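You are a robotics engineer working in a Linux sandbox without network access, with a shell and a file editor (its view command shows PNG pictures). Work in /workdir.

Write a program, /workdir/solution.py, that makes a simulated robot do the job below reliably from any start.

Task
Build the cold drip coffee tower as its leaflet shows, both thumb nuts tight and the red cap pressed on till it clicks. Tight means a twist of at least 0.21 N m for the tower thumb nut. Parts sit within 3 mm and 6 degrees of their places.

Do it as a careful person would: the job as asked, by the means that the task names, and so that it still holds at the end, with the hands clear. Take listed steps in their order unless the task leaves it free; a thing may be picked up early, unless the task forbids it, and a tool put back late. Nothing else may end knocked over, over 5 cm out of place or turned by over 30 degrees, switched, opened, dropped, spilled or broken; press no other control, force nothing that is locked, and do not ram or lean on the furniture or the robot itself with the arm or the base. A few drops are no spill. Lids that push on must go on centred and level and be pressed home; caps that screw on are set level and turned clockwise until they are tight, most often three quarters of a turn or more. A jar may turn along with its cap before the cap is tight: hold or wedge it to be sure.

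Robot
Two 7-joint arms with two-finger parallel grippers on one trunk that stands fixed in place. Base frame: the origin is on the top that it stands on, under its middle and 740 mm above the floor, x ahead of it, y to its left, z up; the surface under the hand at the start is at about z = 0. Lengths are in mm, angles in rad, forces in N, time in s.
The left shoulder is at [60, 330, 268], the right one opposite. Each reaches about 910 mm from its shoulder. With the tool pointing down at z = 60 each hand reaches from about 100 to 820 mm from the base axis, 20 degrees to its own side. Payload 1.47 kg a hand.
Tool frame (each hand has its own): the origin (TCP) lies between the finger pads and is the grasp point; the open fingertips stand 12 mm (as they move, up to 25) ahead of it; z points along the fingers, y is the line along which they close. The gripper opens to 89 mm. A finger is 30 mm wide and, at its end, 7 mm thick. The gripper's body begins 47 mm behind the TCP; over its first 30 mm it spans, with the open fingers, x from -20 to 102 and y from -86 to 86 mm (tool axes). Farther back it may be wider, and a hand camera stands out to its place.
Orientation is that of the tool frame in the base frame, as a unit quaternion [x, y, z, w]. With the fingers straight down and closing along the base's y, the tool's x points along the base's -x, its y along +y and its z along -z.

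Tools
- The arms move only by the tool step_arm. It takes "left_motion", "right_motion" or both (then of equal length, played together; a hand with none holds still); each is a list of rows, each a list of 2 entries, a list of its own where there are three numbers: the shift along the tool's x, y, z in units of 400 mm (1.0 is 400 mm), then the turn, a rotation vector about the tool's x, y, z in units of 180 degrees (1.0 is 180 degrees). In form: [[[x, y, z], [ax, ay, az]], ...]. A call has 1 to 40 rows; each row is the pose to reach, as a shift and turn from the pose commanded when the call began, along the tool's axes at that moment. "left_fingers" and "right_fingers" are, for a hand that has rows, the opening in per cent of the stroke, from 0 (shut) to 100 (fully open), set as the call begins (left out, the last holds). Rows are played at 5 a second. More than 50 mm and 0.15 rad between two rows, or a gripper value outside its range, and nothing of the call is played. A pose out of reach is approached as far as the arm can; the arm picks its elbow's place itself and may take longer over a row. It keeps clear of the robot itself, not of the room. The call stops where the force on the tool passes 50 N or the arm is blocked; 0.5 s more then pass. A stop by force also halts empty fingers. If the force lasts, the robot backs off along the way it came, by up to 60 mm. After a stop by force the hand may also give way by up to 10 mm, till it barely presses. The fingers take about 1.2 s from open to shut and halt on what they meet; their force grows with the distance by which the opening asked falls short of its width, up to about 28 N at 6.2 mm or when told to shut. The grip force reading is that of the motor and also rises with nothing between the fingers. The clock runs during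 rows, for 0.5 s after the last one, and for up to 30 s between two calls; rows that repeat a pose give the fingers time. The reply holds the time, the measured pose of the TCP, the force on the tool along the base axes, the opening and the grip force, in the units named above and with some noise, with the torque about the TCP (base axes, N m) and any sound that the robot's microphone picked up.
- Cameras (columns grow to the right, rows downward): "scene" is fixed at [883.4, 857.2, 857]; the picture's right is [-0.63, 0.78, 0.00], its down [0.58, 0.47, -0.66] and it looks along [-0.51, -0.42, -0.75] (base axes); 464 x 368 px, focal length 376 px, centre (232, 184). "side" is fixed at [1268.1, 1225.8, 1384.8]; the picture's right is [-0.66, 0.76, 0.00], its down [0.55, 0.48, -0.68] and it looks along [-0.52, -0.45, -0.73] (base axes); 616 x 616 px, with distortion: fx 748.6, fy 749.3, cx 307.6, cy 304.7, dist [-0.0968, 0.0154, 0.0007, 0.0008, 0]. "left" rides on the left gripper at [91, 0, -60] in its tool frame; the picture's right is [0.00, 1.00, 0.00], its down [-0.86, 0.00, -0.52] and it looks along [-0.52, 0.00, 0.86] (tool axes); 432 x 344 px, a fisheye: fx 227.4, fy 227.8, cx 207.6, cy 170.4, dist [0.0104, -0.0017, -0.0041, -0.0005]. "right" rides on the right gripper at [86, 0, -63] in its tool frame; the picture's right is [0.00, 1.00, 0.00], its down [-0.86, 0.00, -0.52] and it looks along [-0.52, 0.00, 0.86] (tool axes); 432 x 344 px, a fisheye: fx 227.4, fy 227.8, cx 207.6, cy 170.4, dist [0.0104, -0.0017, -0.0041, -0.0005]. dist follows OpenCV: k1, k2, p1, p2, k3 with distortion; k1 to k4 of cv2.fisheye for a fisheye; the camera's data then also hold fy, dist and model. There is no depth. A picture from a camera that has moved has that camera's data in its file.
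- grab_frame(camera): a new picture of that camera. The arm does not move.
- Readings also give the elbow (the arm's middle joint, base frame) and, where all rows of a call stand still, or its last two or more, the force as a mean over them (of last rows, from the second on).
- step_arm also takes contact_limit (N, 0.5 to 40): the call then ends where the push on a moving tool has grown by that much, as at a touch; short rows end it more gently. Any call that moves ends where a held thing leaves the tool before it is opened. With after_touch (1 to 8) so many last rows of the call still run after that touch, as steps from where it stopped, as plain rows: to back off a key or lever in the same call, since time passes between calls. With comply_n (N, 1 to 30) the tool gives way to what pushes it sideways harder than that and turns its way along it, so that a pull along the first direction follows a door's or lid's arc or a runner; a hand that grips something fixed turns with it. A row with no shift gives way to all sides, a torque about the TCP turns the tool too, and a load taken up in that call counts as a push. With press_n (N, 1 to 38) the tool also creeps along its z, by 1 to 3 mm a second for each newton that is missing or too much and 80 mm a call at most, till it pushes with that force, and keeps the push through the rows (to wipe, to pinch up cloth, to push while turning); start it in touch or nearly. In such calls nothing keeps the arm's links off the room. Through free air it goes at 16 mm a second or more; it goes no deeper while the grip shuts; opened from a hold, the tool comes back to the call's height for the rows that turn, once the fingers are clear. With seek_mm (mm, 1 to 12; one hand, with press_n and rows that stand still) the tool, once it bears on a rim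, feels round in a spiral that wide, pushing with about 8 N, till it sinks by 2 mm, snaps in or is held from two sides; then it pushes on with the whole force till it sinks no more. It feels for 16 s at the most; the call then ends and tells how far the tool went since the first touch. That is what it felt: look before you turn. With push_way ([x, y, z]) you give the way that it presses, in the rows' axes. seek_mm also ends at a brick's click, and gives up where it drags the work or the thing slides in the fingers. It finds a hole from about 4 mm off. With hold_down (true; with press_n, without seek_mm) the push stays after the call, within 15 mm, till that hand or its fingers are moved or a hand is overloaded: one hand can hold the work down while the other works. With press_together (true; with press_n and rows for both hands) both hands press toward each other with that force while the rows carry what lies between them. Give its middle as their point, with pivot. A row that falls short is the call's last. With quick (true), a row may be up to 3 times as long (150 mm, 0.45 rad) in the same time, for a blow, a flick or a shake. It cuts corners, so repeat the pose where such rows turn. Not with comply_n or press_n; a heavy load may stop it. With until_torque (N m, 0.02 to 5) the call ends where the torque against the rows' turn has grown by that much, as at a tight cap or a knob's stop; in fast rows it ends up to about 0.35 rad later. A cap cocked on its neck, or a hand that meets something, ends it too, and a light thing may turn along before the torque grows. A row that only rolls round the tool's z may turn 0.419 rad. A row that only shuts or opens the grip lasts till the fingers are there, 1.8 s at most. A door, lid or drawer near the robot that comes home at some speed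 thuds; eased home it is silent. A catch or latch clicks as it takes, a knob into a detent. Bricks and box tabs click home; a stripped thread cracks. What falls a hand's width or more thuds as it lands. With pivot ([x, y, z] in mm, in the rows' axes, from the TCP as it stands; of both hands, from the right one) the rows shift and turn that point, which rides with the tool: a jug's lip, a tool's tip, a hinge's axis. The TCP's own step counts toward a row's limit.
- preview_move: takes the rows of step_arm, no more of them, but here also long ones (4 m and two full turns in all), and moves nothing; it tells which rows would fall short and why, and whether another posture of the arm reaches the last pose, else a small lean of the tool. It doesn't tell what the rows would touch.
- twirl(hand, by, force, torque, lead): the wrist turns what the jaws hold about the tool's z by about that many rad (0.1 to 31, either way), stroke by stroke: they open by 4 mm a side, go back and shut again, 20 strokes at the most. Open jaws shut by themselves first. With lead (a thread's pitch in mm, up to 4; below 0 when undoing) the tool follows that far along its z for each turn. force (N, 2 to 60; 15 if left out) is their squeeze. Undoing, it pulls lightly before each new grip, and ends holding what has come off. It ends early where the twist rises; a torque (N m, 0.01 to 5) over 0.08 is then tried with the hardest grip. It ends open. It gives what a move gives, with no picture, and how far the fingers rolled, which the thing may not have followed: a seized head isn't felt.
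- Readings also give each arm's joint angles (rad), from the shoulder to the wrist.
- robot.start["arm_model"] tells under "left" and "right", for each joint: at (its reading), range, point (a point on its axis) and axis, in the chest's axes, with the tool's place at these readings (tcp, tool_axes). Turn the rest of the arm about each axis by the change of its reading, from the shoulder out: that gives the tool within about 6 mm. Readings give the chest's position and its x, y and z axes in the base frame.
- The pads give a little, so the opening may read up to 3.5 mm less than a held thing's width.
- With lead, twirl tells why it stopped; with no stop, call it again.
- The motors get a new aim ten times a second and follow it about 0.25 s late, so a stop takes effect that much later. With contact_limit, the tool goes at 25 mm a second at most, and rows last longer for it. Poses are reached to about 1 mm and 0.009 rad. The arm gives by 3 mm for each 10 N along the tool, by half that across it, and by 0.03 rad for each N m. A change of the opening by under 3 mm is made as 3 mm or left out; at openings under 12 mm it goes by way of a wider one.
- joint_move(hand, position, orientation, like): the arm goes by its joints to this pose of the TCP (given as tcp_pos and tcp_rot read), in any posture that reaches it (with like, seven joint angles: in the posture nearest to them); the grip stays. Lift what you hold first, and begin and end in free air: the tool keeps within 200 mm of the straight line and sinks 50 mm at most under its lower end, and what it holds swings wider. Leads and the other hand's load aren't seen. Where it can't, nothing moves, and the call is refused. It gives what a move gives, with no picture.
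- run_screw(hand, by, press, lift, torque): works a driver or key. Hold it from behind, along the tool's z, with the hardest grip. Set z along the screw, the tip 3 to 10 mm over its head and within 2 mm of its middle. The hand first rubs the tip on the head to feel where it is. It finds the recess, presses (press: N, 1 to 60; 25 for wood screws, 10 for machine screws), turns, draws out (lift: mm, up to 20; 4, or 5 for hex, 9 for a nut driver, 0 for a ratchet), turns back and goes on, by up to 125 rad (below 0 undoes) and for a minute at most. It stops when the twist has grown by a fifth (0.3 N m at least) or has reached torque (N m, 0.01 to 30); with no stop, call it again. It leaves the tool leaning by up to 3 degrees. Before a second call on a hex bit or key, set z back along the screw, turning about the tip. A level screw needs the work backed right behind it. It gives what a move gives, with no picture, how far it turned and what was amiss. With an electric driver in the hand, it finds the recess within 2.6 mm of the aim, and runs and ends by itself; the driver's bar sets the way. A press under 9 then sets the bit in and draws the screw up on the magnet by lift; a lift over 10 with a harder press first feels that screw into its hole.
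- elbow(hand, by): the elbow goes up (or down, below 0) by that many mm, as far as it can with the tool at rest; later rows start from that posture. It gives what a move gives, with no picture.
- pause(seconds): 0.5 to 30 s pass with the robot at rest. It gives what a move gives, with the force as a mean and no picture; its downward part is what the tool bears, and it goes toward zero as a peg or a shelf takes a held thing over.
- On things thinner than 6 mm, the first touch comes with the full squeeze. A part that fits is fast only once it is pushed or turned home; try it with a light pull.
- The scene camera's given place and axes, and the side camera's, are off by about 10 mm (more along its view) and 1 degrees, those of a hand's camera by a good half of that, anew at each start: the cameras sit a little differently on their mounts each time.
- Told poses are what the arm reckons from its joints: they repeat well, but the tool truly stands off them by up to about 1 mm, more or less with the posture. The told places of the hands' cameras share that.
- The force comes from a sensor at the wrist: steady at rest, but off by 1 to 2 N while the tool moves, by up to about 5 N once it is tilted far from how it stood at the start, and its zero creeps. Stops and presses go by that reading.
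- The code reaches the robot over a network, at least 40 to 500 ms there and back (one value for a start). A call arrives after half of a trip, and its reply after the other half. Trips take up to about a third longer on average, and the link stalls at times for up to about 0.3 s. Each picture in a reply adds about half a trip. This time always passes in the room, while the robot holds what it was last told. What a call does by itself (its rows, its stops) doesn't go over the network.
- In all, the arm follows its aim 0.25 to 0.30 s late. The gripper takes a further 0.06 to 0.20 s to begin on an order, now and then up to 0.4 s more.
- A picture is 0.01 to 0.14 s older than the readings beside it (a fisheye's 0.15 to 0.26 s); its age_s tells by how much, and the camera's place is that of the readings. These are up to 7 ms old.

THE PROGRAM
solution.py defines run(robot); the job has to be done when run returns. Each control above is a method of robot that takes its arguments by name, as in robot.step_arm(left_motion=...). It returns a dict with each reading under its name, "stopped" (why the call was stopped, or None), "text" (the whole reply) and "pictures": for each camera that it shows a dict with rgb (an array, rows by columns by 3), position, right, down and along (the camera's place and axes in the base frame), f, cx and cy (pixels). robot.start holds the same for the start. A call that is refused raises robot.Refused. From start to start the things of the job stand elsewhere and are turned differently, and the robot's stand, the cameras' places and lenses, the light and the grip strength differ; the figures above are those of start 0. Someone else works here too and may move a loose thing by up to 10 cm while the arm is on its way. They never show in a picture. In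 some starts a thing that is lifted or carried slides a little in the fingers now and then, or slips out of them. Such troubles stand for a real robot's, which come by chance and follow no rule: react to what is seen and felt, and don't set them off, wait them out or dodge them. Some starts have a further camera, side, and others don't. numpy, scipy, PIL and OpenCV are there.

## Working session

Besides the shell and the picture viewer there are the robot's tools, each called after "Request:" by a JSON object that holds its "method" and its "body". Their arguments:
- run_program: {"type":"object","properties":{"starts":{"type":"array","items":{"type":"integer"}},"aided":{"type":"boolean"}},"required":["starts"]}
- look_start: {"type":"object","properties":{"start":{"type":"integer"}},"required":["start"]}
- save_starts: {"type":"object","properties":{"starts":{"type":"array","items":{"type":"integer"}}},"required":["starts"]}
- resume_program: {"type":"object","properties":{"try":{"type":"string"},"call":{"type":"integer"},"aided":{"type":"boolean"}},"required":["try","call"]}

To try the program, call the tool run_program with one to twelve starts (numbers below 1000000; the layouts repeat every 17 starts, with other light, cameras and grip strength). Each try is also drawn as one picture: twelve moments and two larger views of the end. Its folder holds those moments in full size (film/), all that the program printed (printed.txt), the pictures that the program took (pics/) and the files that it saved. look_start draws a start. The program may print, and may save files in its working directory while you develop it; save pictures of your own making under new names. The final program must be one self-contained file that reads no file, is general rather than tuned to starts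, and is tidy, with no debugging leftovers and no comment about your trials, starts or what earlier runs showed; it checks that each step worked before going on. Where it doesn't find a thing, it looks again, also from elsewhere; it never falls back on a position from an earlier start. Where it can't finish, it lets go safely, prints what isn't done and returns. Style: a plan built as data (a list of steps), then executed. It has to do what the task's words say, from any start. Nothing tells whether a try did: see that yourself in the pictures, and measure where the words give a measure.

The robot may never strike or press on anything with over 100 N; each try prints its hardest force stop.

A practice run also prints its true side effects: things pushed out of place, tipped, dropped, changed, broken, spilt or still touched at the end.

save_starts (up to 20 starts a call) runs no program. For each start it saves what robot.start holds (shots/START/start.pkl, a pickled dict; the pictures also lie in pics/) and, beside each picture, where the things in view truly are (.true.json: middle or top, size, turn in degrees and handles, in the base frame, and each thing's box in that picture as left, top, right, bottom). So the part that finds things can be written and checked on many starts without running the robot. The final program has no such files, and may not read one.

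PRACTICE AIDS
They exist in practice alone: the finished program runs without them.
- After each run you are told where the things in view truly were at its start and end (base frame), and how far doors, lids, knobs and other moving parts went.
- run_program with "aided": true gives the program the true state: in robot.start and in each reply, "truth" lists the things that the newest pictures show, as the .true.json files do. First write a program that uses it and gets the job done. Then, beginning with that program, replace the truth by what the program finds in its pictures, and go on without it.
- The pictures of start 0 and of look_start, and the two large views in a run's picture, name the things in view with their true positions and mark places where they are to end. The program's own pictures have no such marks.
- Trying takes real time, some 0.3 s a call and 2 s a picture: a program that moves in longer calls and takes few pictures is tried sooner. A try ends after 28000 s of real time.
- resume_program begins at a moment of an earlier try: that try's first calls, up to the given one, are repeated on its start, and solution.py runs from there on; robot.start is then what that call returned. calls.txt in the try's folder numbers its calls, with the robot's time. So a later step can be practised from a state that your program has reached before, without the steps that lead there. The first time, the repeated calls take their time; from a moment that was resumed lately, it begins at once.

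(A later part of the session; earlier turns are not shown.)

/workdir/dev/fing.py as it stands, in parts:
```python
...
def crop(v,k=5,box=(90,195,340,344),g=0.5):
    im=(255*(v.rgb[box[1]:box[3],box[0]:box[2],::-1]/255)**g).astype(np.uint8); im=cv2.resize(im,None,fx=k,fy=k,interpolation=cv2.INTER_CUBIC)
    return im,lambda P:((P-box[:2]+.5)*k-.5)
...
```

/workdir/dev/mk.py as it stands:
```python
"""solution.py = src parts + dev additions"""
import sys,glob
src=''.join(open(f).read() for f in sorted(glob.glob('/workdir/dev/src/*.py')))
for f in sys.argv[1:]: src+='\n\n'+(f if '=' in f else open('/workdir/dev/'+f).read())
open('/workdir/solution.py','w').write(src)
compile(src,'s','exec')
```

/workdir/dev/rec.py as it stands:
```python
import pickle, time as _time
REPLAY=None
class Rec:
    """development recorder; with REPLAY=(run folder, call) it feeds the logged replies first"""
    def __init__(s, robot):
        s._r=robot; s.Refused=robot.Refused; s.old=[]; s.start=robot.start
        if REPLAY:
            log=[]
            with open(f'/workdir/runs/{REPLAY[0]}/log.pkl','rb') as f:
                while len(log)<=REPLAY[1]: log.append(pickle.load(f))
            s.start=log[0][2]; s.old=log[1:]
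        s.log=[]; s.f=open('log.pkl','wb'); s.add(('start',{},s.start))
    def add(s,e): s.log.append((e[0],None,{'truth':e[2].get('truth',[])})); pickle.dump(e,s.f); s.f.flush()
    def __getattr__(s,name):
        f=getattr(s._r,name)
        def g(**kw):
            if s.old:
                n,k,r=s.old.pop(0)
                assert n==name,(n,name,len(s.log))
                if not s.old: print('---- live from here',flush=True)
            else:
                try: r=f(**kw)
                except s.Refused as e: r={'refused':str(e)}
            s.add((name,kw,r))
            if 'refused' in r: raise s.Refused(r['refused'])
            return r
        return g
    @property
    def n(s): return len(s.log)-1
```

View /workdir/runs/058_start357/film.png

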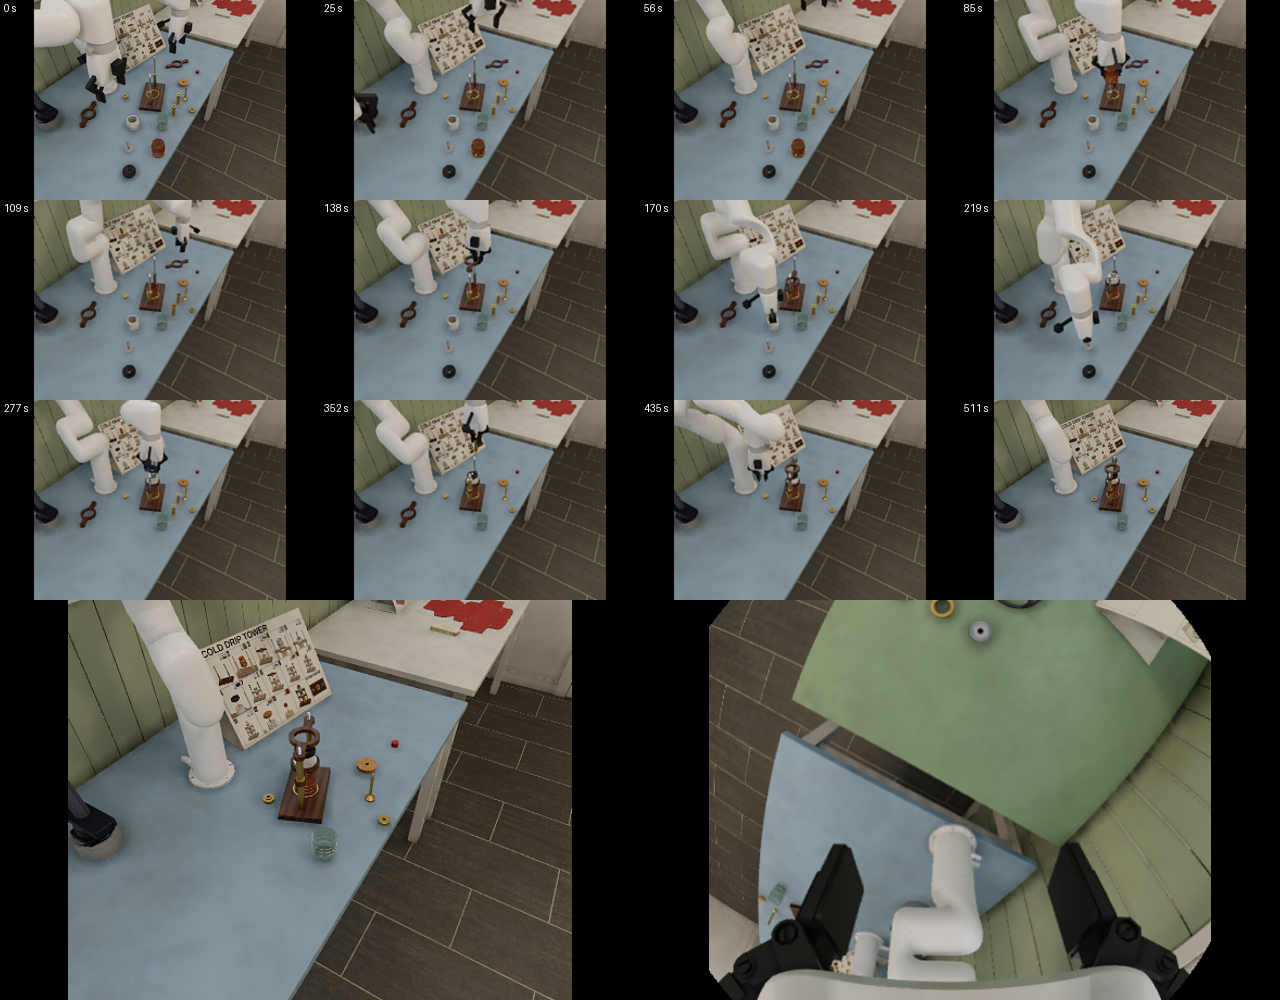

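View /workdir/runs/058_start356/film.png

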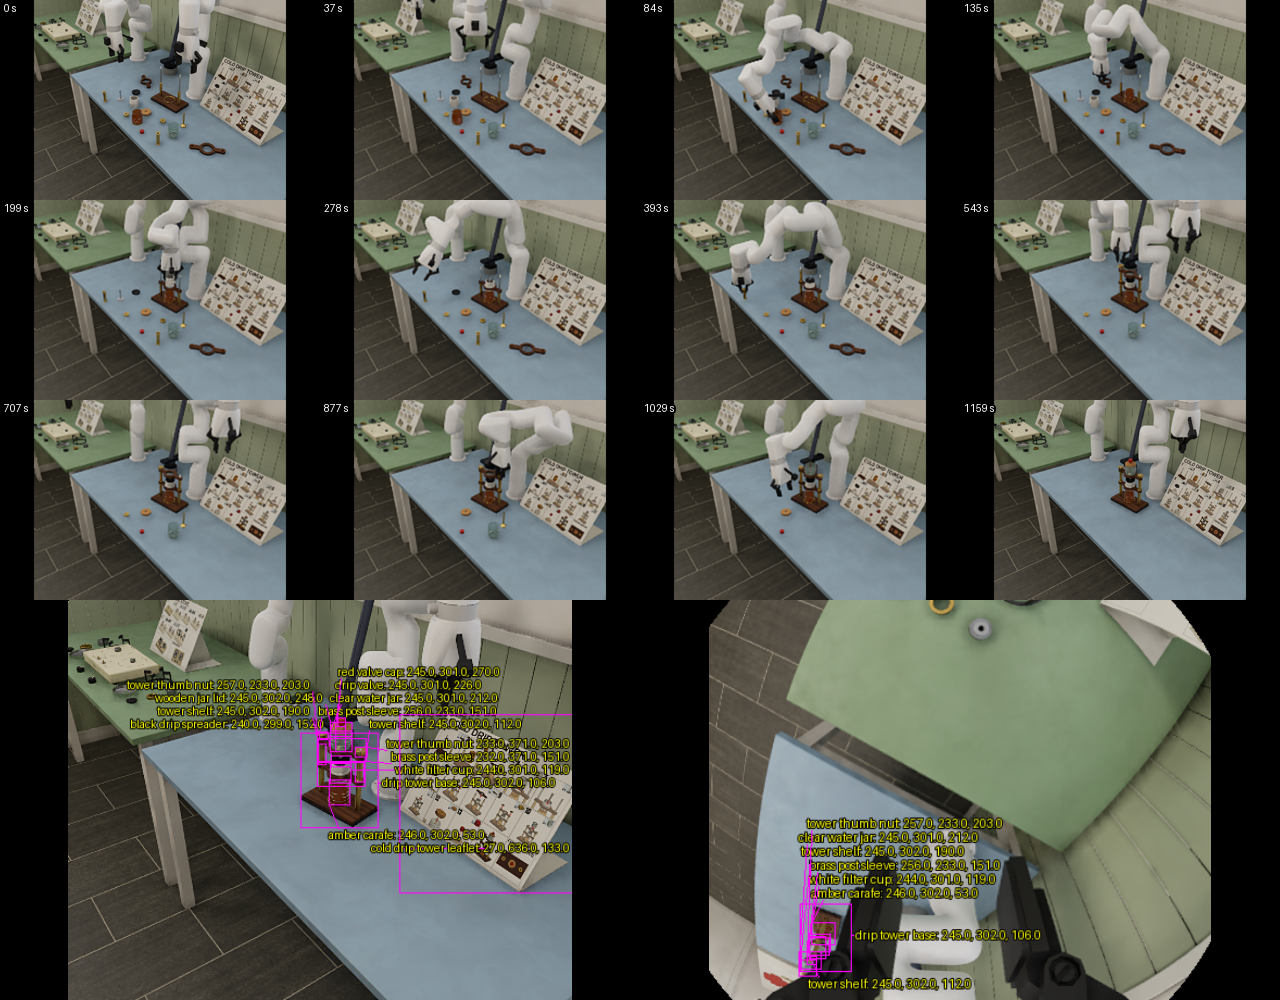

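```bash
cd /workdir && tail -n 32 runs/058_start357/calls.txt | tr '\n' ';'; echo; ls runs/058_start357/pics | grep -v json | tail -n 12 | tr '\n' ' '; echo; ls runs/058_start356/pics | grep -v json | tr '\n' ' '; cat dev/src/55_bench.py
```

```text
259 475.0 s joint_move;260 476.0 s joint_move;261 477.0 s joint_move;262 478.1 s joint_move;263 479.1 s joint_move;264 480.1 s joint_move;265 481.2 s joint_move;266 482.3 s joint_move;267 483.3 s joint_move;268 484.3 s joint_move;269 485.4 s joint_move;270 486.4 s joint_move;271 487.5 s joint_move;272 488.5 s joint_move;273 489.6 s joint_move;274 490.6 s joint_move;275 491.6 s joint_move;276 492.7 s joint_move;277 493.7 s joint_move;278 494.8 s joint_move;279 495.8 s joint_move;280 496.8 s joint_move;281 497.9 s joint_move;282 498.9 s joint_move;283 500.6 s joint_move;284 502.0 s joint_move;285 503.5 s joint_move;286 505.0 s joint_move;287 506.5 s joint_move;288 508.1 s joint_move;289 509.6 s joint_move;290 511.3 s joint_move;
230_left.png 244_left.png 247_left.png 250_left.png 261_left.png 263_left.png 268_left.png 276_left.png 278_left.png 281_left.png 292_left.png 295_left.png 
000_left.png 000_right.png 000_scene.png 000_side.png 006_right.png 010_right.png 014_right.png 017_right.png 021_left.png 025_left.png 028_left.png 032_left.png 049_left.png 052_left.png 056_left.png 066_left.png 068_left.png 075_left.png 092_left.png 094_left.png 098_left.png 104_left.png 106_left.png 112_left.png 122_left.png 124_left.png 127_left.png 132_left.png 134_left.png 140_left.png 153_right.png 155_right.png 158_right.png 164_right.png 166_right.png 172_right.png 187_left.png 189_left.png 192_left.png 198_left.png 200_left.png 205_left.png 217_left.png 219_left.png 223_left.png 234_left.png 236_left.png 241_left.png 252_left.png 254_left.png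 257_left.png 270_left.png 272_left.png 278_left.png 289_left.png 291_left.png 294_left.png 303_left.png 305_left.png 310_left.png 319_left.png 321_left.png 324_left.png 335_left.png 338_left.png 343_left.png 358_right.png 413_right.png 424_left.png 426_left.png 429_left.png 438_left.png 440_left.png 452_left.png 463_left.png 518_left.png 527_left.png 529_left.png 532_left.png 537_left.png 539_left.png 544_left.png 557_left.png 559_left.png 562_left.png 572_left.png 574_left.png 579_left.png 586_left.png 588_left.png 591_left.png 600_left.png 602_left.png 607_left.png 615_left.png 617_left.png 620_left.png 629_left.png 631_left.png 636_left.png 644_left.png # ---------------------------------------------------------------- the bench: where things are and how a hand gets there

LOOSE_TOP = 92.0
WALL_TRIM = 35.0
CARRY_STEP = 16.0
TRUNK = [block(0, 0, 0, 60, 55), block(-35, 0, 60, 135, 10, (70, 45))] + [
    block(22 - 0.245 * z, 0, z, z, skin=32) for z in range(140, 1000, 30)]
UNSEEN_ROOM = [block(1280, 0, 0, 280, half=(1000, 3000)), block(-1190, 0, 0, 2000, half=(1000, 3000))]


def level(height):
    return [block(0, 0, -100, height, half=(3000, 3000))]


def headroom(poses, hand, blocks):
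    """How far a hand has to rise from each pose to be free to travel over blocks that stand on the table."""
    rises = np.full(len(poses), 315.0)
    for less in (160, 80, 40, 20, 10, 5):
        free = hand_gaps([pose.raised(dz - less) for pose, dz in zip(poses, rises)], hand, blocks) > TRAVEL_MARGIN + 2
        rises -= less * free
    return rises


def awkwardness(swivels):
    """A posture is easiest with the wrist in the arm's plane, and nearly as easy with the wrist turned right over."""
    return np.minimum(0.5 * np.abs(swivels), 0.3 + 0.5 * (np.pi - np.abs(swivels)))


@dataclass(frozen=True)
class Approach:
    """A way straight down to a goal of the tool, from one posture to another."""
    cost: float
    goal: Pose
    top: np.ndarray
    bottom: np.ndarray


class Bench:
    """What stands on the table, and the two arms, of which one works while the other rests."""

    def __init__(self, robot):
        self.link = Link(robot)
        self.arms = [Arm(self.link, side) for side in HANDS]
        self.top, self.room = None, UNSEEN_ROOM
        self.loose, self.tower, self.furniture = [], [], []
        self.missing = BOLD_PARTS + FINE_PARTS
        self.cramped = False    # whether narrower ways have to do

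    @property
    def things(self):
        return self.tower + self.loose + self.furniture

    @property
    def base(self):
        return self.tower[0]

    def other(self, arm):
        return self.arms[arm is self.arms[0]]

    def handiest(self, point):
        """The arms, the one for which a point is neither near nor far first."""
        return sorted(self.arms, key=lambda arm: abs(arm.reach(point) - 420))

    def floor_space(self, points):
        """How far points of the table top are from its edges and from the robot's feet."""
        feet = [TRUNK[0]] + [block(*arm.chain.shoulder[:2], 0, 25, 66) for arm in self.arms]
        tall = np.array([self.top, *feet]) + 1e4 * (np.eye(11)[8] - np.eye(11)[7])
        room = distances(points, tall)
        return np.minimum(-room[..., 0], room[..., 1:].min(-1))

    def bears(self, thing):
        return self.floor_space(spot_under(thing)) > 5

    def besides(self, *parts):
        return [thing for thing in self.things if thing not in parts]

    def clutter(self, without=()):
        return [each for thing in self.besides(*without) for each in thing_blocks(thing)]

    def blocks(self, arm, without=()):
        """All that an arm is to keep clear of, but for the table."""
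        other = self.other(arm)
        x, y, z = other.chain.shoulder
        links, hand = other.chain.balls(other.rest[None], hand_balls(WIDEST))
        blocks = TRUNK + self.room + [block(x, y, 0, z, 64)] + self.clutter([arm.load, *without])
        return blocks + ball_blocks(links[0], 15) + ball_blocks(hand[0][hand[0, :, 3] > 6], 25)

    def air(self, arm, hand):
        """The space in which an arm travels fast: over the height of the loose parts, wherever these may be."""
        return Space(arm.chain, hand, self.blocks(arm) + level(LOOSE_TOP))

    def rise(self, arm):
        dz, = headroom([arm.aim], arm.hand(), self.clutter([arm.load]) + level(LOOSE_TOP))
        if dz:
            arm.glide(arm.aim.raised(dz), step=CARRY_STEP if arm.load else 30)

    def make_way(self, arm):
        """Takes the other arm to its place of rest."""
        other = self.other(arm)
        if other.chain.apart(other.q, other.rest) > 20:
            self.swing(other, other.rest)

    def travel(self, arm, q):
        self.make_way(arm)
        self.swing(arm, q)

    def swing(self, arm, q):
        self.rise(arm)
        air = self.air(arm, arm.hand())
        arm.shunned.append(q)
        for _ in range(3):
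            way = air.path(arm.q, q)
            if way is None:
                break
            if arm.swing(way):
                arm.shunned.pop()
                return
        raise Trouble(f"there is no free path for the {arm.side} arm")

    def posture(self, arm, pose):
        """The easiest free posture for a pose in free air, or None."""
        postures, swivels = arm.chain.solve(pose)
        if not len(postures):
            return None
        free = self.air(arm, arm.hand()).spare(postures) > 3
        costs = 2 * awkwardness(swivels) + 0.3 * np.abs(postures - arm.q) @ JOINT_COST + 0.1 / (arm.chain.slack(postures) + 0.1)
        return postures[free][costs[free].argmin()] if free.any() else None

    def park(self, arm):
        """Picks the arm's place of rest, as far out to its own side as there is room, and takes it there."""
        outward = np.sign(arm.chain.shoulder[1])
        for bearing in outward * np.arange(1.0, -0.1, -0.2):
            spot = arm.chain.shoulder + 380 * heading(bearing) + 200 * UP
            q = self.posture(arm, Pose(spot, fingers_down(bearing)))
            if q is not None:
                self.swing(arm, q)
                break
        arm.rest = arm.q

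    def approaches(self, arm, goals, bare, laden, part):
        """Ways to come straight down from free air to one of the goals (tool poses), the best first.

        bare: the hand's balls near the goal, where it may touch the part. laden: those with what it carries.
        """
        chain, blocks, air = arm.chain, self.blocks(arm, [part]), self.air(arm, laden)
        numbers = [k for k, gap in enumerate(hand_gaps(goals, bare, level(0)))
                   if gap > 1 and len(chain.solve(goals[k].raised(30))[0])]
        if not numbers:
            return []
        options, (least_gap, least_spare) = [], (0.5, -10) if self.cramped else (2, -4)
        rooms = headroom([goals[k] for k in numbers], laden, self.clutter([arm.load]) + level(LOOSE_TOP))
        for number, dz in zip(numbers, rooms):
            gap = hand_gaps([goals[number].raised(z) for z in np.arange(0, dz + 12, 12)], bare, blocks).min()
            tops, swivels = chain.solve(goals[number].raised(dz))
            if gap > least_gap and len(tops):
                options += [(q, number, dz, 8 / gap + awkwardness(swivel))
                            for q, swivel, spare in zip(tops, swivels, air.spare(tops)) if spare > least_spare]
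        if not options:
            return []
        tops, numbers, rises, costs = (np.array(column) for column in zip(*options))
        places, axes = (np.array([getattr(goals[k], name) for k in numbers]) for name in "pR")
        near, q, fine, checked = Space(chain, bare, blocks + level(0), close=True), tops, ~arm.shuns(tops), [tops]
        for share in np.linspace(1, 0, 7)[1:]:
            q, there = chain.pursue(q, places + np.outer(share * (rises + 4) - 4, UP), axes)
            fine &= there & ~arm.shuns(q)
            checked.append(q)
        spare, slack = (np.min([measure(each) for each in checked[::3]], 0) for measure in (near.spare, chain.slack))
        costs += 0.15 / (np.maximum(slack, 0) + 0.06) + 6 / np.maximum(spare + 7, 1)
        fine &= (spare > least_spare) & (slack > 0.02)
        return [Approach(costs[k], goals[numbers[k]], tops[k], q[k]) for k in np.argsort(costs) if fine[k]]

    def roll_room(self, arm, q, goal, hand, part):
        """How far a hand can roll back and forth about a goal at a part, from a posture."""
        blocks, rooms = self.blocks(arm, [part]), []
        for side in (-1, 1):
            poses = [goal @ upright(0, 0, 0, side * angle) for angle in np.arange(8) * 0.2]
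            reached = len(Space(arm.chain, hand, blocks, close=True).track(q, poses))
            rooms.append(0.2 * max(np.cumprod(hand_gaps(poses, hand, blocks) > 2)[:reached].sum() - 1, 0))
        return rooms

    def lanes(self, arm, first, last, hand, part):
        """Runs of tool poses that carry a part between two postures: short, low and far from the table's edge first."""
        start, end = arm.chain.pose(first), arm.chain.pose(last)
        sweep = wrap(arm.bearing(end.p) - arm.bearing(start.p))
        rolled = sweep + last[6] - first[6]
        twist = rolled + wrap(angle_about(UP, start.R[:, 1], end.R[:, 1]) - rolled)
        untwisted = Pose(end.p, spin(UP, -twist) @ end.R)
        unknown = level(LOOSE_TOP if self.missing else 16)
        shares = np.linspace(0, 1, 8 + int(np.linalg.norm(end.p - start.p) / 25))
        found = []
        for bulge in (0, -70, -140, 70, 150):
            reaches = np.interp(shares, [0, 1], [arm.reach(start.p), arm.reach(end.p)]) + bulge * np.sin(np.pi * shares)
            poses = [Pose(arm.chain.shoulder * FLAT + reach * heading(arm.bearing(start.p) + share * sweep),
                          spin(UP, share * twist) @ start.toward(untwisted, share).R) for share, reach in zip(shares, reaches)]
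            heights = headroom([pose.raised(60) for pose in poses], hand, self.clutter([part]) + unknown) + 60
            heights[[0, -1]] = np.maximum(heights[[0, -1]], [start.p[2], end.p[2]])
            heights = np.max([heights, np.r_[heights[1:], 0], np.r_[0, heights[:-1]]], 0)
            heights = np.minimum(np.maximum.accumulate(heights), np.maximum.accumulate(heights[::-1])[::-1])
            places = np.array([pose.p for pose in poses])
            length = 100 + np.linalg.norm(np.diff(places, axis=0), axis=1).sum()
            risk = length * np.mean(heights + 3 * np.maximum(150 - self.floor_space(places), 0))
            found.append((risk, [pose.raised(z) for pose, z in zip(poses, heights)]))
        return [stepped([start, *poses, end], CARRY_STEP) for _, poses in sorted(found, key=lambda lane: lane[0])]

    def haul(self, arm, first, last, drop, hand, part, leeway=LEEWAY):
        """How to carry a part between two postures: tool poses, postures that swivel the elbow, more poses; or None.

        Any other posture will do for the last one if the tool can go down by drop from there.
        """
        space = Space(arm.chain, hand, self.blocks(arm, [part]) + level(0), close=True)
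        space.leeway = max(leeway, 1 - space.spare(first)[0])
        fixtures, end = self.blocks(arm, self.things), arm.chain.pose(last)
        descent = stepped([end, end.raised(-drop)], 30)
        for poses in self.lanes(arm, first, last, hand, part):
            if hand_gaps(poses, hand, fixtures).min() < 3:
                continue
            out = space.track(first, poses + descent)
            if len(out) == len(poses + descent) and not arm.shuns(out[len(poses):]).any():
                return poses, [], []
            out, back = out[:len(poses)], space.track(last, poses[::-1])[::-1]
            skipped = len(poses) - len(back)
            meetings = sorted(range(skipped, len(out)), key=lambda k: np.abs(out[k] - back[k - skipped]) @ JOINT_COST)
            for k in meetings[:12:4]:
                swivel = space.swivel(out[k], back[k - skipped], poses[k])
                if swivel:
                    return poses[:k + 1], swivel, poses[k + 1:]
        return None
```

```bash
cd /workdir && python - <<'E'
from PIL import Image, ImageDraw
def sheet(d,names,out,crop=None,sc=1.0,cols=4):
    ims=[]
    for n in names:
        im=Image.open(f'runs/{d}/pics/{n}.png').convert('RGB')
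        if crop: im=im.crop(crop)
        im=im.resize((int(im.width*sc),int(im.height*sc)),Image.LANCZOS); ImageDraw.Draw(im).text((3,3),n,fill=(255,255,0)); ims.append(im)
    w,h=ims[0].size; S=Image.new('RGB',(w*cols,h*((len(ims)+cols-1)//cols)))
    for i,im in enumerate(ims): S.paste(im,(i%cols*w,i//cols*h))
    S.save(out)
sheet('058_start356',['164_right','166_right','172_right','189_left','192_left','198_left','200_left','205_left','234_left','241_left','270_left','303_left'],'/tmp/a.png',(110,90,310,270),1.7)
E
awk 'NR>=150 && NR<=206' runs/058_start356/calls.txt | tr '\n' ';'; echo; awk 'NR>=232 && NR<=262' runs/058_start357/calls.txt | tr '\n' ';'; cat dev/src/50_arm.py
```

```text
150 275.2 s joint_move;151 276.8 s joint_move;152 278.4 s joint_move;153 280.0 s joint_move;154 281.7 s step_arm;155 281.9 s grab_frame;156 284.3 s step_arm;157 284.5 s grab_frame;158 286.7 s step_arm;159 289.4 s step_arm;160 289.6 s grab_frame;161 291.1 s step_arm;162 296.4 s step_arm;163 298.1 s step_arm;164 299.3 s pause;165 299.5 s grab_frame;166 302.0 s step_arm;167 302.2 s grab_frame;168 303.5 s step_arm;169 307.4 s step_arm;170 308.9 s step_arm;171 310.6 s step_arm;172 310.8 s grab_frame;173 312.8 s step_arm;174 313.9 s joint_move;175 315.4 s joint_move;176 316.8 s joint_move;177 318.4 s joint_move;178 319.9 s joint_move;179 321.4 s joint_move;180 322.8 s joint_move;181 324.2 s joint_move;182 326.4 s step_arm;183 326.5 s grab_frame;184 328.9 s step_arm;185 329.1 s grab_frame;186 331.7 s step_arm;187 334.0 s step_arm;188 334.2 s grab_frame;189 335.7 s step_arm;190 341.1 s step_arm;191 344.9 s step_arm;192 345.9 s joint_move;193 347.0 s joint_move;194 348.1 s joint_move;195 349.1 s joint_move;196 350.1 s step_arm;197 351.2 s pause;198 351.4 s grab_frame;199 353.9 s step_arm;200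 354.1 s grab_frame;201 355.3 s step_arm;202 363.0 s step_arm;203 364.7 s step_arm;204 366.4 s step_arm;205 366.6 s grab_frame;206 373.0 s step_arm;
232 430.9 s joint_move;233 432.2 s joint_move;234 433.9 s joint_move;235 435.5 s joint_move;236 437.5 s step_arm;237 437.7 s grab_frame;238 440.2 s step_arm;239 440.5 s grab_frame;240 442.9 s step_arm;241 445.6 s step_arm;242 445.9 s grab_frame;243 447.5 s step_arm;244 449.2 s step_arm;245 450.4 s step_arm;246 451.9 s joint_move;247 453.3 s joint_move;248 455.2 s joint_move;249 457.2 s joint_move;250 459.1 s joint_move;251 463.2 s step_arm;252 463.4 s grab_frame;253 466.9 s joint_move;254 468.2 s pause;255 468.4 s grab_frame;256 471.9 s joint_move;257 472.9 s joint_move;258 473.9 s joint_move;259 475.0 s joint_move;260 476.0 s joint_move;261 477.0 s joint_move;262 478.1 s joint_move;# ---------------------------------------------------------------- the arms

class Link:
    """The robot's controls, its latest readings and what it has heard."""

    def __init__(self, robot):
        self.robot, self.reading, self.heard = robot, robot.start, ""

    def call(self, control, **arguments):
        try:
            reply = getattr(self.robot, control)(**arguments)
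        except self.robot.Refused as refusal:
            raise Refusal(f"{control} was refused: {refusal}") from refusal
        if "left_tcp_pos" in reply:
            self.reading = reply
        self.heard += str(reply.get("heard", ""))
        return reply

    @property
    def clicked(self):
        return "snap" in self.heard or "click" in self.heard


class Arm:
    """One arm. aim: the tool's commanded pose. load: the part that it holds. hold: that part's pose in tool axes."""

    def __init__(self, link, side):
        start = link.robot.start
        self.link, self.side = link, side
        self.mount = Mount(*[self.tool.inv() @ told_pose(start["pictures"][side])] * 2)
        self.chain = Chain(start["arm_model"][side], Pose(np.array(start["chest position"], float)))
        self.aim, self.rest, self.before = self.tool, self.q, self.q
        self.load, self.hold, self.width, self.rest_tilt = None, None, 0.0, 0.0
        self.views, self.still = [], True
        self.shunned = []

    def read(self, name):
        return np.array(self.link.reading[f"{self.side}_{name}"], float)

    @property
    def q(self):
        return self.read("joint angles")

    @property
    def tool(self):
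        return Pose(self.read("tcp_pos"), Rotation.from_quat(self.read("tcp_rot")).as_matrix())

    @property
    def opening(self):
        return float(self.read("opening"))

    @property
    def holding(self):
        return self.opening > 0.4 * self.width

    def grip(self, part):
        """Notes that the fingers have shut on a part."""
        self.load, self.hold, self.width = part, self.tool.inv() @ part.pose, self.opening
        self.rest_tilt = part.pose.tilt * (part.pose.tilt > 0.5)

    def reach(self, point):
        return np.linalg.norm((point - self.chain.shoulder)[..., :2], axis=-1)

    def bearing(self, point):
        return angle_about(UP, heading(0), point - self.chain.shoulder)

    def shuns(self, postures):
        """Which of the postures are like one in which a move has failed."""
        return np.any([np.zeros(len(postures))] + [self.chain.apart(postures, bad) < 50 for bad in self.shunned], 0)

    def hand(self):
        """Balls of the hand and of what it holds, in tool axes."""
        return laden_balls(self.opening, self.load, self.hold) if self.load else hand_balls(self.opening)

    def order(self, control, aim, **arguments):
        """Gives a control that takes the tool to a new aim; tells why it stopped short, or None."""
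        self.before = self.q
        reply = self.link.call(control, **arguments)
        stopped = reply["stopped"] or next((f"blocked, {line}" for line in reply if "leant on" in line), None)
        self.aim = self.tool if stopped or np.linalg.norm(self.tool.p - aim.p) > 3 else aim
        self.still = False
        if self.load:
            self.load.pose = self.tool @ self.hold
            if stopped and "left the tool" in stopped:
                self.width = np.inf
            if not self.holding:
                raise Slip(f"the {self.load.kind} slipped out of the fingers")
            if abs(self.opening - self.width) > 2.2:
                self.width = self.opening
                raise Trouble(f"the {self.load.kind} has slid in the fingers")
        return stopped

    def glide_through(self, poses, opening=None, **options):
        """Moves the tool through poses, five a second; tells why it stopped short, or None."""
        start, shift = self.aim, poses[-1].p - self.aim.p
        ways = [start.inv() @ pose for pose in poses]
        options[f"{self.side}_motion"] = [[list(way.p / 400), list(turn_of(way.R) / np.pi)] for way in ways]
        if opening is not None:
            options[f"{self.side}_fingers"] = float(np.clip(100 * opening / WIDEST, 0, 100))
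        stopped = self.order("step_arm", poses[-1], **options)
        if stopped and "row's line" in stopped:
            self.aim = start.toward(poses[-1], (self.tool.p - start.p) @ shift / max(shift @ shift, 1e-6))
        return stopped

    def glide(self, goal, step=30.0, rest=0, **options):
        """Moves the tool along a straight line and rests there for some rows."""
        step = max(step, np.linalg.norm(goal.p - self.aim.p) / (38 - rest))
        stopped = self.glide_through(stepped([self.aim, goal], step) + [goal] * rest, **options)
        self.still = rest > 0 and not stopped
        return stopped

    def expect(self, goal, stopped):
        if stopped or np.linalg.norm(self.tool.p - goal.p) > 6:
            self.shunned.append(self.q)
            if "blocked" in (stopped or ""):
                back = self.before - self.q
                self.take_posture(self.q + back * 0.2 / max(np.abs(back).max(), 0.2))
            raise Trouble(f"the {self.side} hand did not get where it was sent ({stopped or 'out of reach'})")

    def move(self, goal, **options):
        """A glide that is to meet nothing."""
        self.expect(goal, self.glide(goal, **options))

    def tour(self, poses):
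        """Goes through poses, which are to meet nothing."""
        for first in range(0, len(poses), 22):
            rows = poses[first:first + 22]
            self.expect(rows[-1], self.glide_through(rows))

    def fingers(self, opening):
        self.glide(self.aim, opening=opening, rest=2 + int(abs(opening - self.opening) / 14))

    def take_posture(self, q):
        """Goes to a posture nearby by the joints or, if that is refused, through the tool's poses on the way."""
        pose = self.chain.pose(q)
        try:
            return self.order("joint_move", pose, hand=self.side, position=list(pose.p), like=list(q),
                              orientation=list(Rotation.from_matrix(pose.R).as_quat()))
        except Refusal:
            poses = [self.chain.pose(each) for each in np.linspace(self.q, q, 7)[1:]]
            return self.glide_through(stepped([self.aim] + poses, 35))

    def swing(self, way):
        """Follows waypoints of joint angles in short legs; tells whether the arm kept to them."""
        for a, b in zip(way, way[1:]):
            legs = int(np.abs(b - a) @ JOINT_COST / 1.2) + 1
            for q in np.linspace(a, b, legs + 1)[1:]:
                self.expect(self.chain.pose(q), self.take_posture(q))
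                if self.chain.apart(self.q, q) > 30:
                    return False
        return not way or abs(self.q[0] - way[-1][0]) < 0.35

    def look(self):
        """A picture, once the hand has been still for long enough."""
        if not self.still:
            self.link.call("pause", seconds=0.5)
            self.still = True
        picture = self.link.call("grab_frame", camera=self.side)["pictures"][self.side]
        return View(picture, self.mount, self.tool, self.opening)
```

View /tmp/a.png

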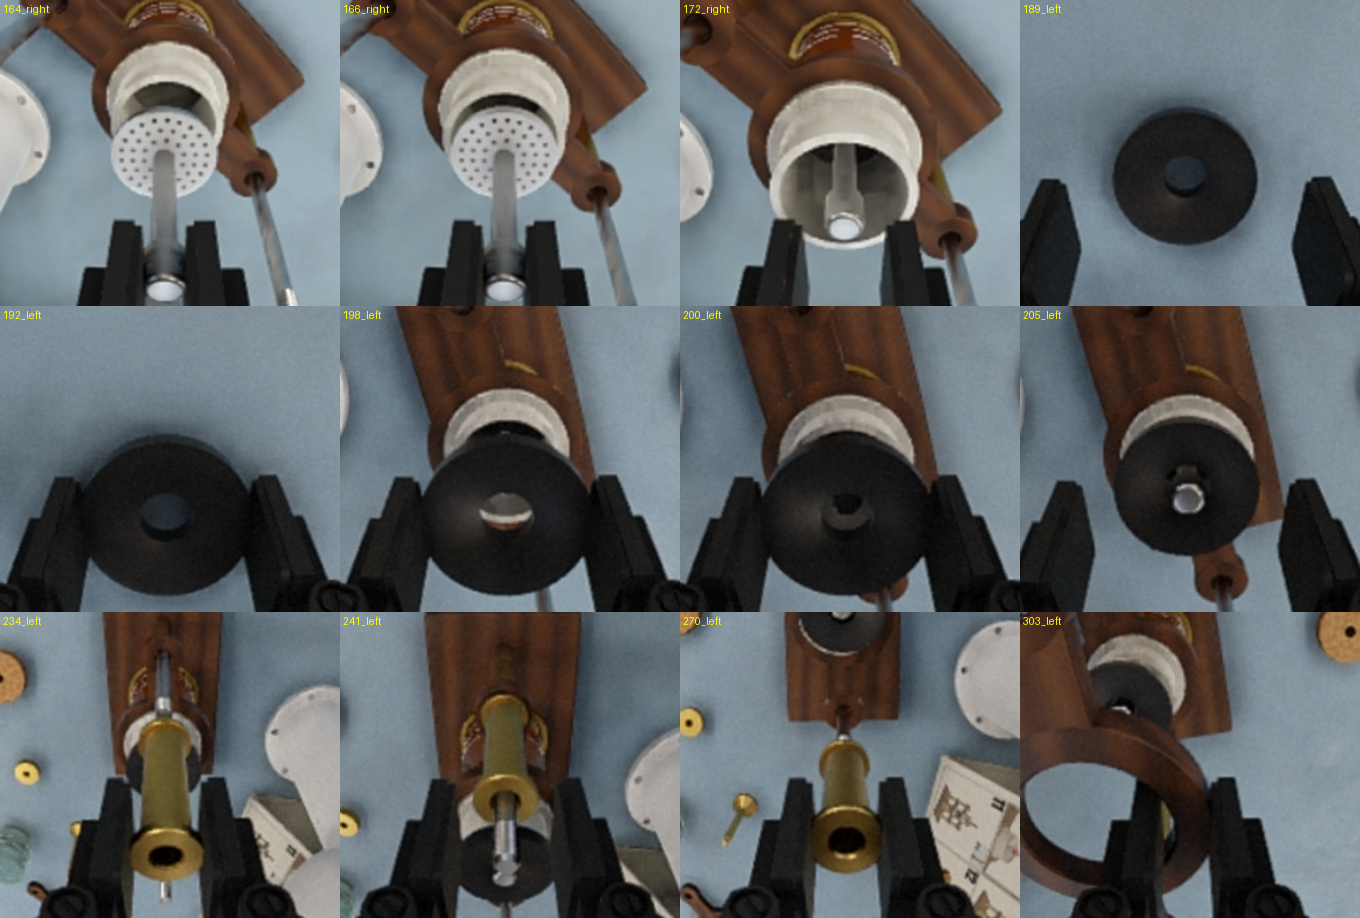

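```bash
cd /workdir && cat > dev/sheet.py <<'E'
from PIL import Image, ImageDraw
def sheet(d,names,out,crop=None,sc=1.0,cols=4):
    ims=[]
    for n in names:
        im=Image.open(f'/workdir/runs/{d}/pics/{n}.png').convert('RGB')
        if crop: im=im.crop(crop)
        im=im.resize((int(im.width*sc),int(im.height*sc)),Image.LANCZOS); ImageDraw.Draw(im).text((3,3),n,fill=(255,255,0)); ims.append(im)
    w,h=ims[0].size; S=Image.new('RGB',(w*cols,h*((len(ims)+cols-1)//cols)))
    for i,im in enumerate(ims): S.paste(im,(i%cols*w,i//cols*h))
    S.save(out)
E
cd dev; python -c "
from sheet import *
sheet('058_start356',['278_left','305_left','310_left','335_left','343_left','358_right','413_right','438_left','452_left','463_left','518_left','537_left','544_left','572_left','579_left','644_left'],'/tmp/a.png',(70,20,350,260),1.2)"
```

```text
(no output)
```

View /tmp/a.png

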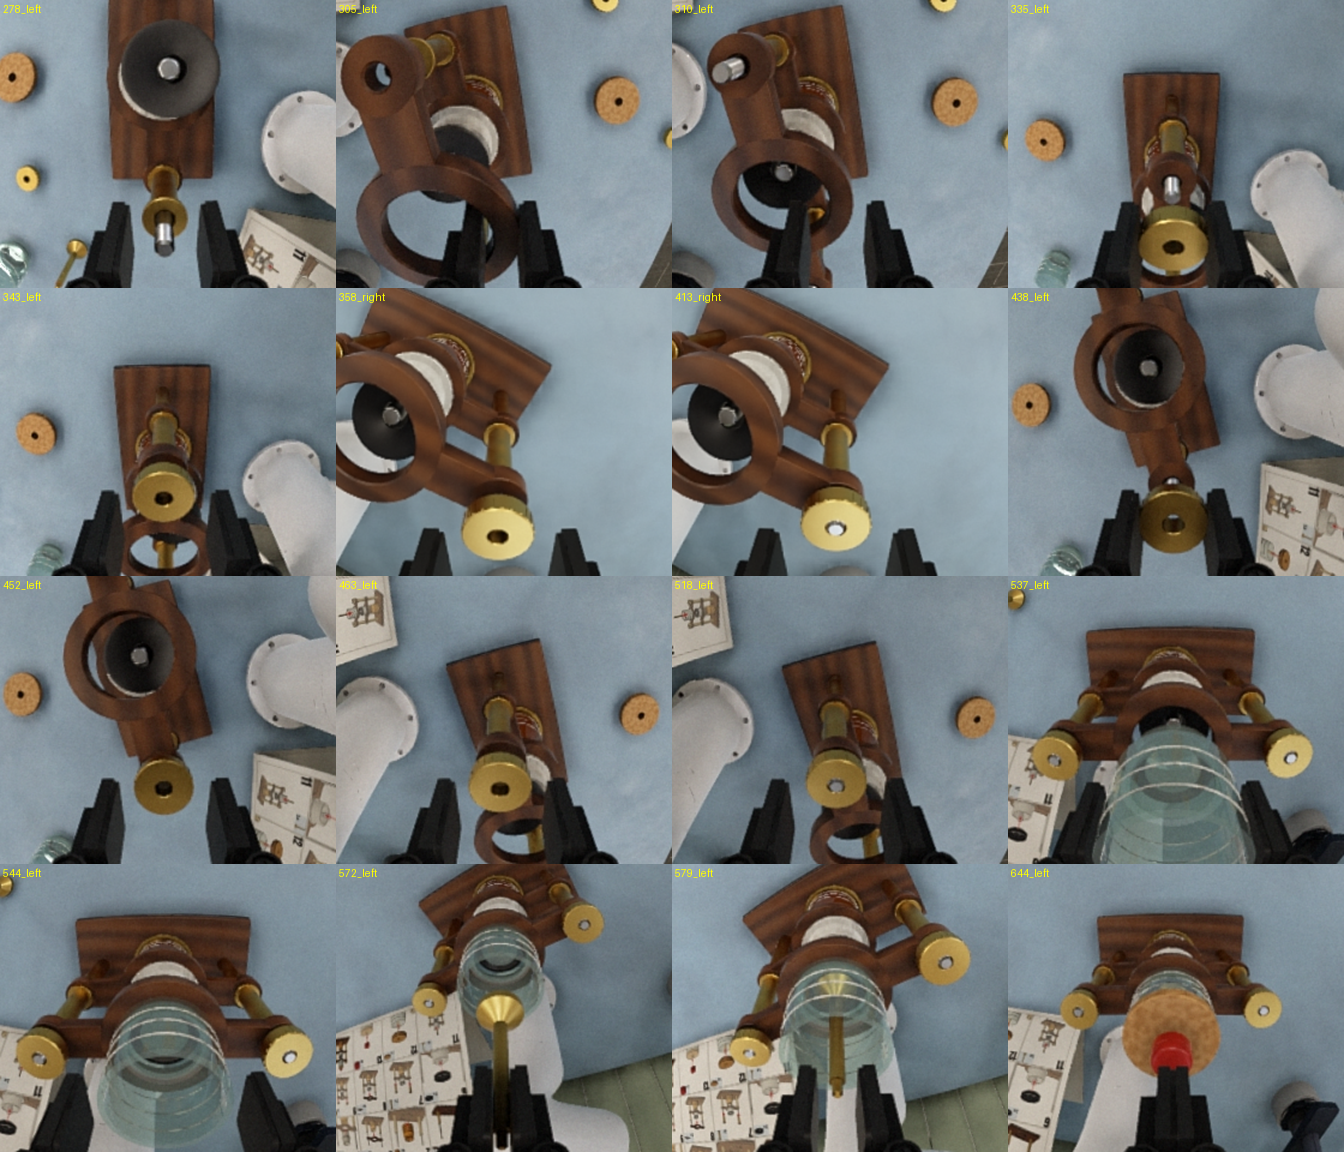

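```bash
cd /workdir && python dev/mk.py rec.py devrun.py
```

```text
(no output)
```

Request:
{"method": "run_program", "body": {"starts": [356,357], "aided": true}}

```text
start 356: the program ran to its end; ended at 1192 s after 631 calls; force stops 0; side effects: none; picture: runs/059_start356/film.png
truly, at the start (base frame, mm): drip tower base middle [244.0, 301.0, 106.0], turned -80.0 degrees; amber carafe middle [494.0, 345.0, 33.0], turned -90.0 degrees; tower shelf middle [218.0, 19.0, 6.0], turned -110.0 degrees; white filter cup middle [425.0, 207.0, 27.0], turned 38.0 degrees; stemmed sieve middle [455.0, 100.0, 32.0], turned -122.0 degrees; black drip spreader middle [346.0, 99.0, 8.0], turned 26.0 degrees; brass post sleeve middle [540.0, 68.0, 33.0], turned 136.0 degrees; brass post sleeve middle [505.0, 545.0, 33.0], turned 56.0 degrees; tower shelf middle [346.0, 713.0, 6.0], turned 130.0 degrees; clear water jar middle [413.0, 545.0, 34.0], turned 94.0 degrees; drip valve middle [322.0, 515.0, 44.0], turned 117.0 degrees; wooden jar lid middle [415.0, 309.0, 8.0], turned -168.0 degrees; tower thumb nut middle [513.0, 265.0, 8.0], turned 77.0 degrees; tower thumb nut middle [387.0, 427.0, 8.0], turned -83.0 degrees; red valve cap middle [522.0, 433.0, 8.0], turned 19.0 degrees; cold drip tower leaflet middle [27.0, 636.0, 133.0], turned 88.0 degrees
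truly, at the end (base frame, mm): drip tower base middle [245.0, 302.0, 106.0], turned -80.0 degrees; amber carafe middle [245.0, 302.0, 53.0], turned -50.0 degrees; tower shelf middle [245.0, 302.0, 112.0], turned -81.0 degrees; white filter cup middle [245.0, 302.0, 119.0], turned 2.0 degrees; stemmed sieve middle [245.0, 300.0, 128.0], turned -97.0 degrees; black drip spreader middle [246.0, 302.0, 147.0], turned 51.0 degrees; brass post sleeve middle [233.0, 371.0, 151.0], turned 166.0 degrees; brass post sleeve middle [256.0, 232.0, 151.0], turned -11.0 degrees; tower shelf middle [245.0, 302.0, 190.0], turned 99.0 degrees; clear water jar middle [246.0, 302.0, 212.0], turned 43.0 degrees; drip valve middle [245.0, 302.0, 226.0], turned 82.0 degrees; wooden jar lid middle [245.0, 302.0, 248.0], turned -68.0 degrees; tower thumb nut middle [233.0, 371.0, 203.0], turned 80.0 degrees; tower thumb nut middle [256.0, 233.0, 203.0], turned -107.0 degrees; red valve cap middle [245.0, 302.0, 270.0], turned 104.0 degrees; cold drip tower leaflet middle [27.0, 636.0, 133.0], turned 88.0 degrees
[377] set the nut on the other post: the nut is not where it was
[631] The tower is built.

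start 357: the program ran to its end; ended at 1099 s after 548 calls; force stops 0; side effects: none; picture: runs/059_start357/film.png
truly, at the start (base frame, mm): drip tower base middle [332.0, 394.0, 106.0], turned 113.0 degrees; amber carafe middle [526.0, 121.0, 33.0], turned -77.0 degrees; tower shelf middle [122.0, 128.0, 6.0], turned -68.0 degrees; white filter cup middle [356.0, 179.0, 27.0], turned -52.0 degrees; stemmed sieve middle [410.0, 70.0, 32.0], turned 134.0 degrees; black drip spreader middle [474.0, -14.0, 8.0], turned 166.0 degrees; brass post sleeve middle [485.0, 339.0, 33.0], turned -158.0 degrees; brass post sleeve middle [469.0, 421.0, 33.0], turned 81.0 degrees; tower shelf middle [307.0, 728.0, 6.0], turned -123.0 degrees; clear water jar middle [475.0, 244.0, 34.0], turned 179.0 degrees; drip valve middle [487.0, 467.0, 44.0], turned 81.0 degrees; wooden jar lid middle [425.0, 577.0, 8.0], turned -65.0 degrees; tower thumb nut middle [207.0, 318.0, 8.0], turned 106.0 degrees; tower thumb nut middle [554.0, 407.0, 8.0], turned 29.0 degrees; red valve cap middle [453.0, 715.0, 8.0], turned 127.0 degrees
truly, at the end (base frame, mm): drip tower base middle [332.0, 394.0, 106.0], turned 113.0 degrees; amber carafe middle [332.0, 394.0, 53.0], turned -39.0 degrees; tower shelf middle [331.0, 394.0, 190.0], turned -68.0 degrees; white filter cup middle [332.0, 394.0, 119.0], turned -15.0 degrees; stemmed sieve middle [331.0, 395.0, 128.0], turned -143.0 degrees; black drip spreader middle [332.0, 395.0, 147.0], turned -141.0 degrees; brass post sleeve middle [305.0, 458.0, 151.0], turned -136.0 degrees; brass post sleeve middle [358.0, 329.0, 151.0], turned 74.0 degrees; tower shelf middle [332.0, 394.0, 112.0], turned -67.0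 degrees; clear water jar middle [332.0, 394.0, 212.0], turned -158.0 degrees; drip valve middle [332.0, 394.0, 226.0], turned 58.0 degrees; wooden jar lid middle [332.0, 394.0, 248.0], turned -118.0 degrees; tower thumb nut middle [359.0, 329.0, 203.0], turned 121.0 degrees; tower thumb nut middle [305.0, 459.0, 203.0], turned 43.0 degrees; red valve cap middle [332.0, 394.0, 270.0], turned 87.0 degrees
[239] set the nut on one post: the nut is not where it was
[548] The tower is built.
```

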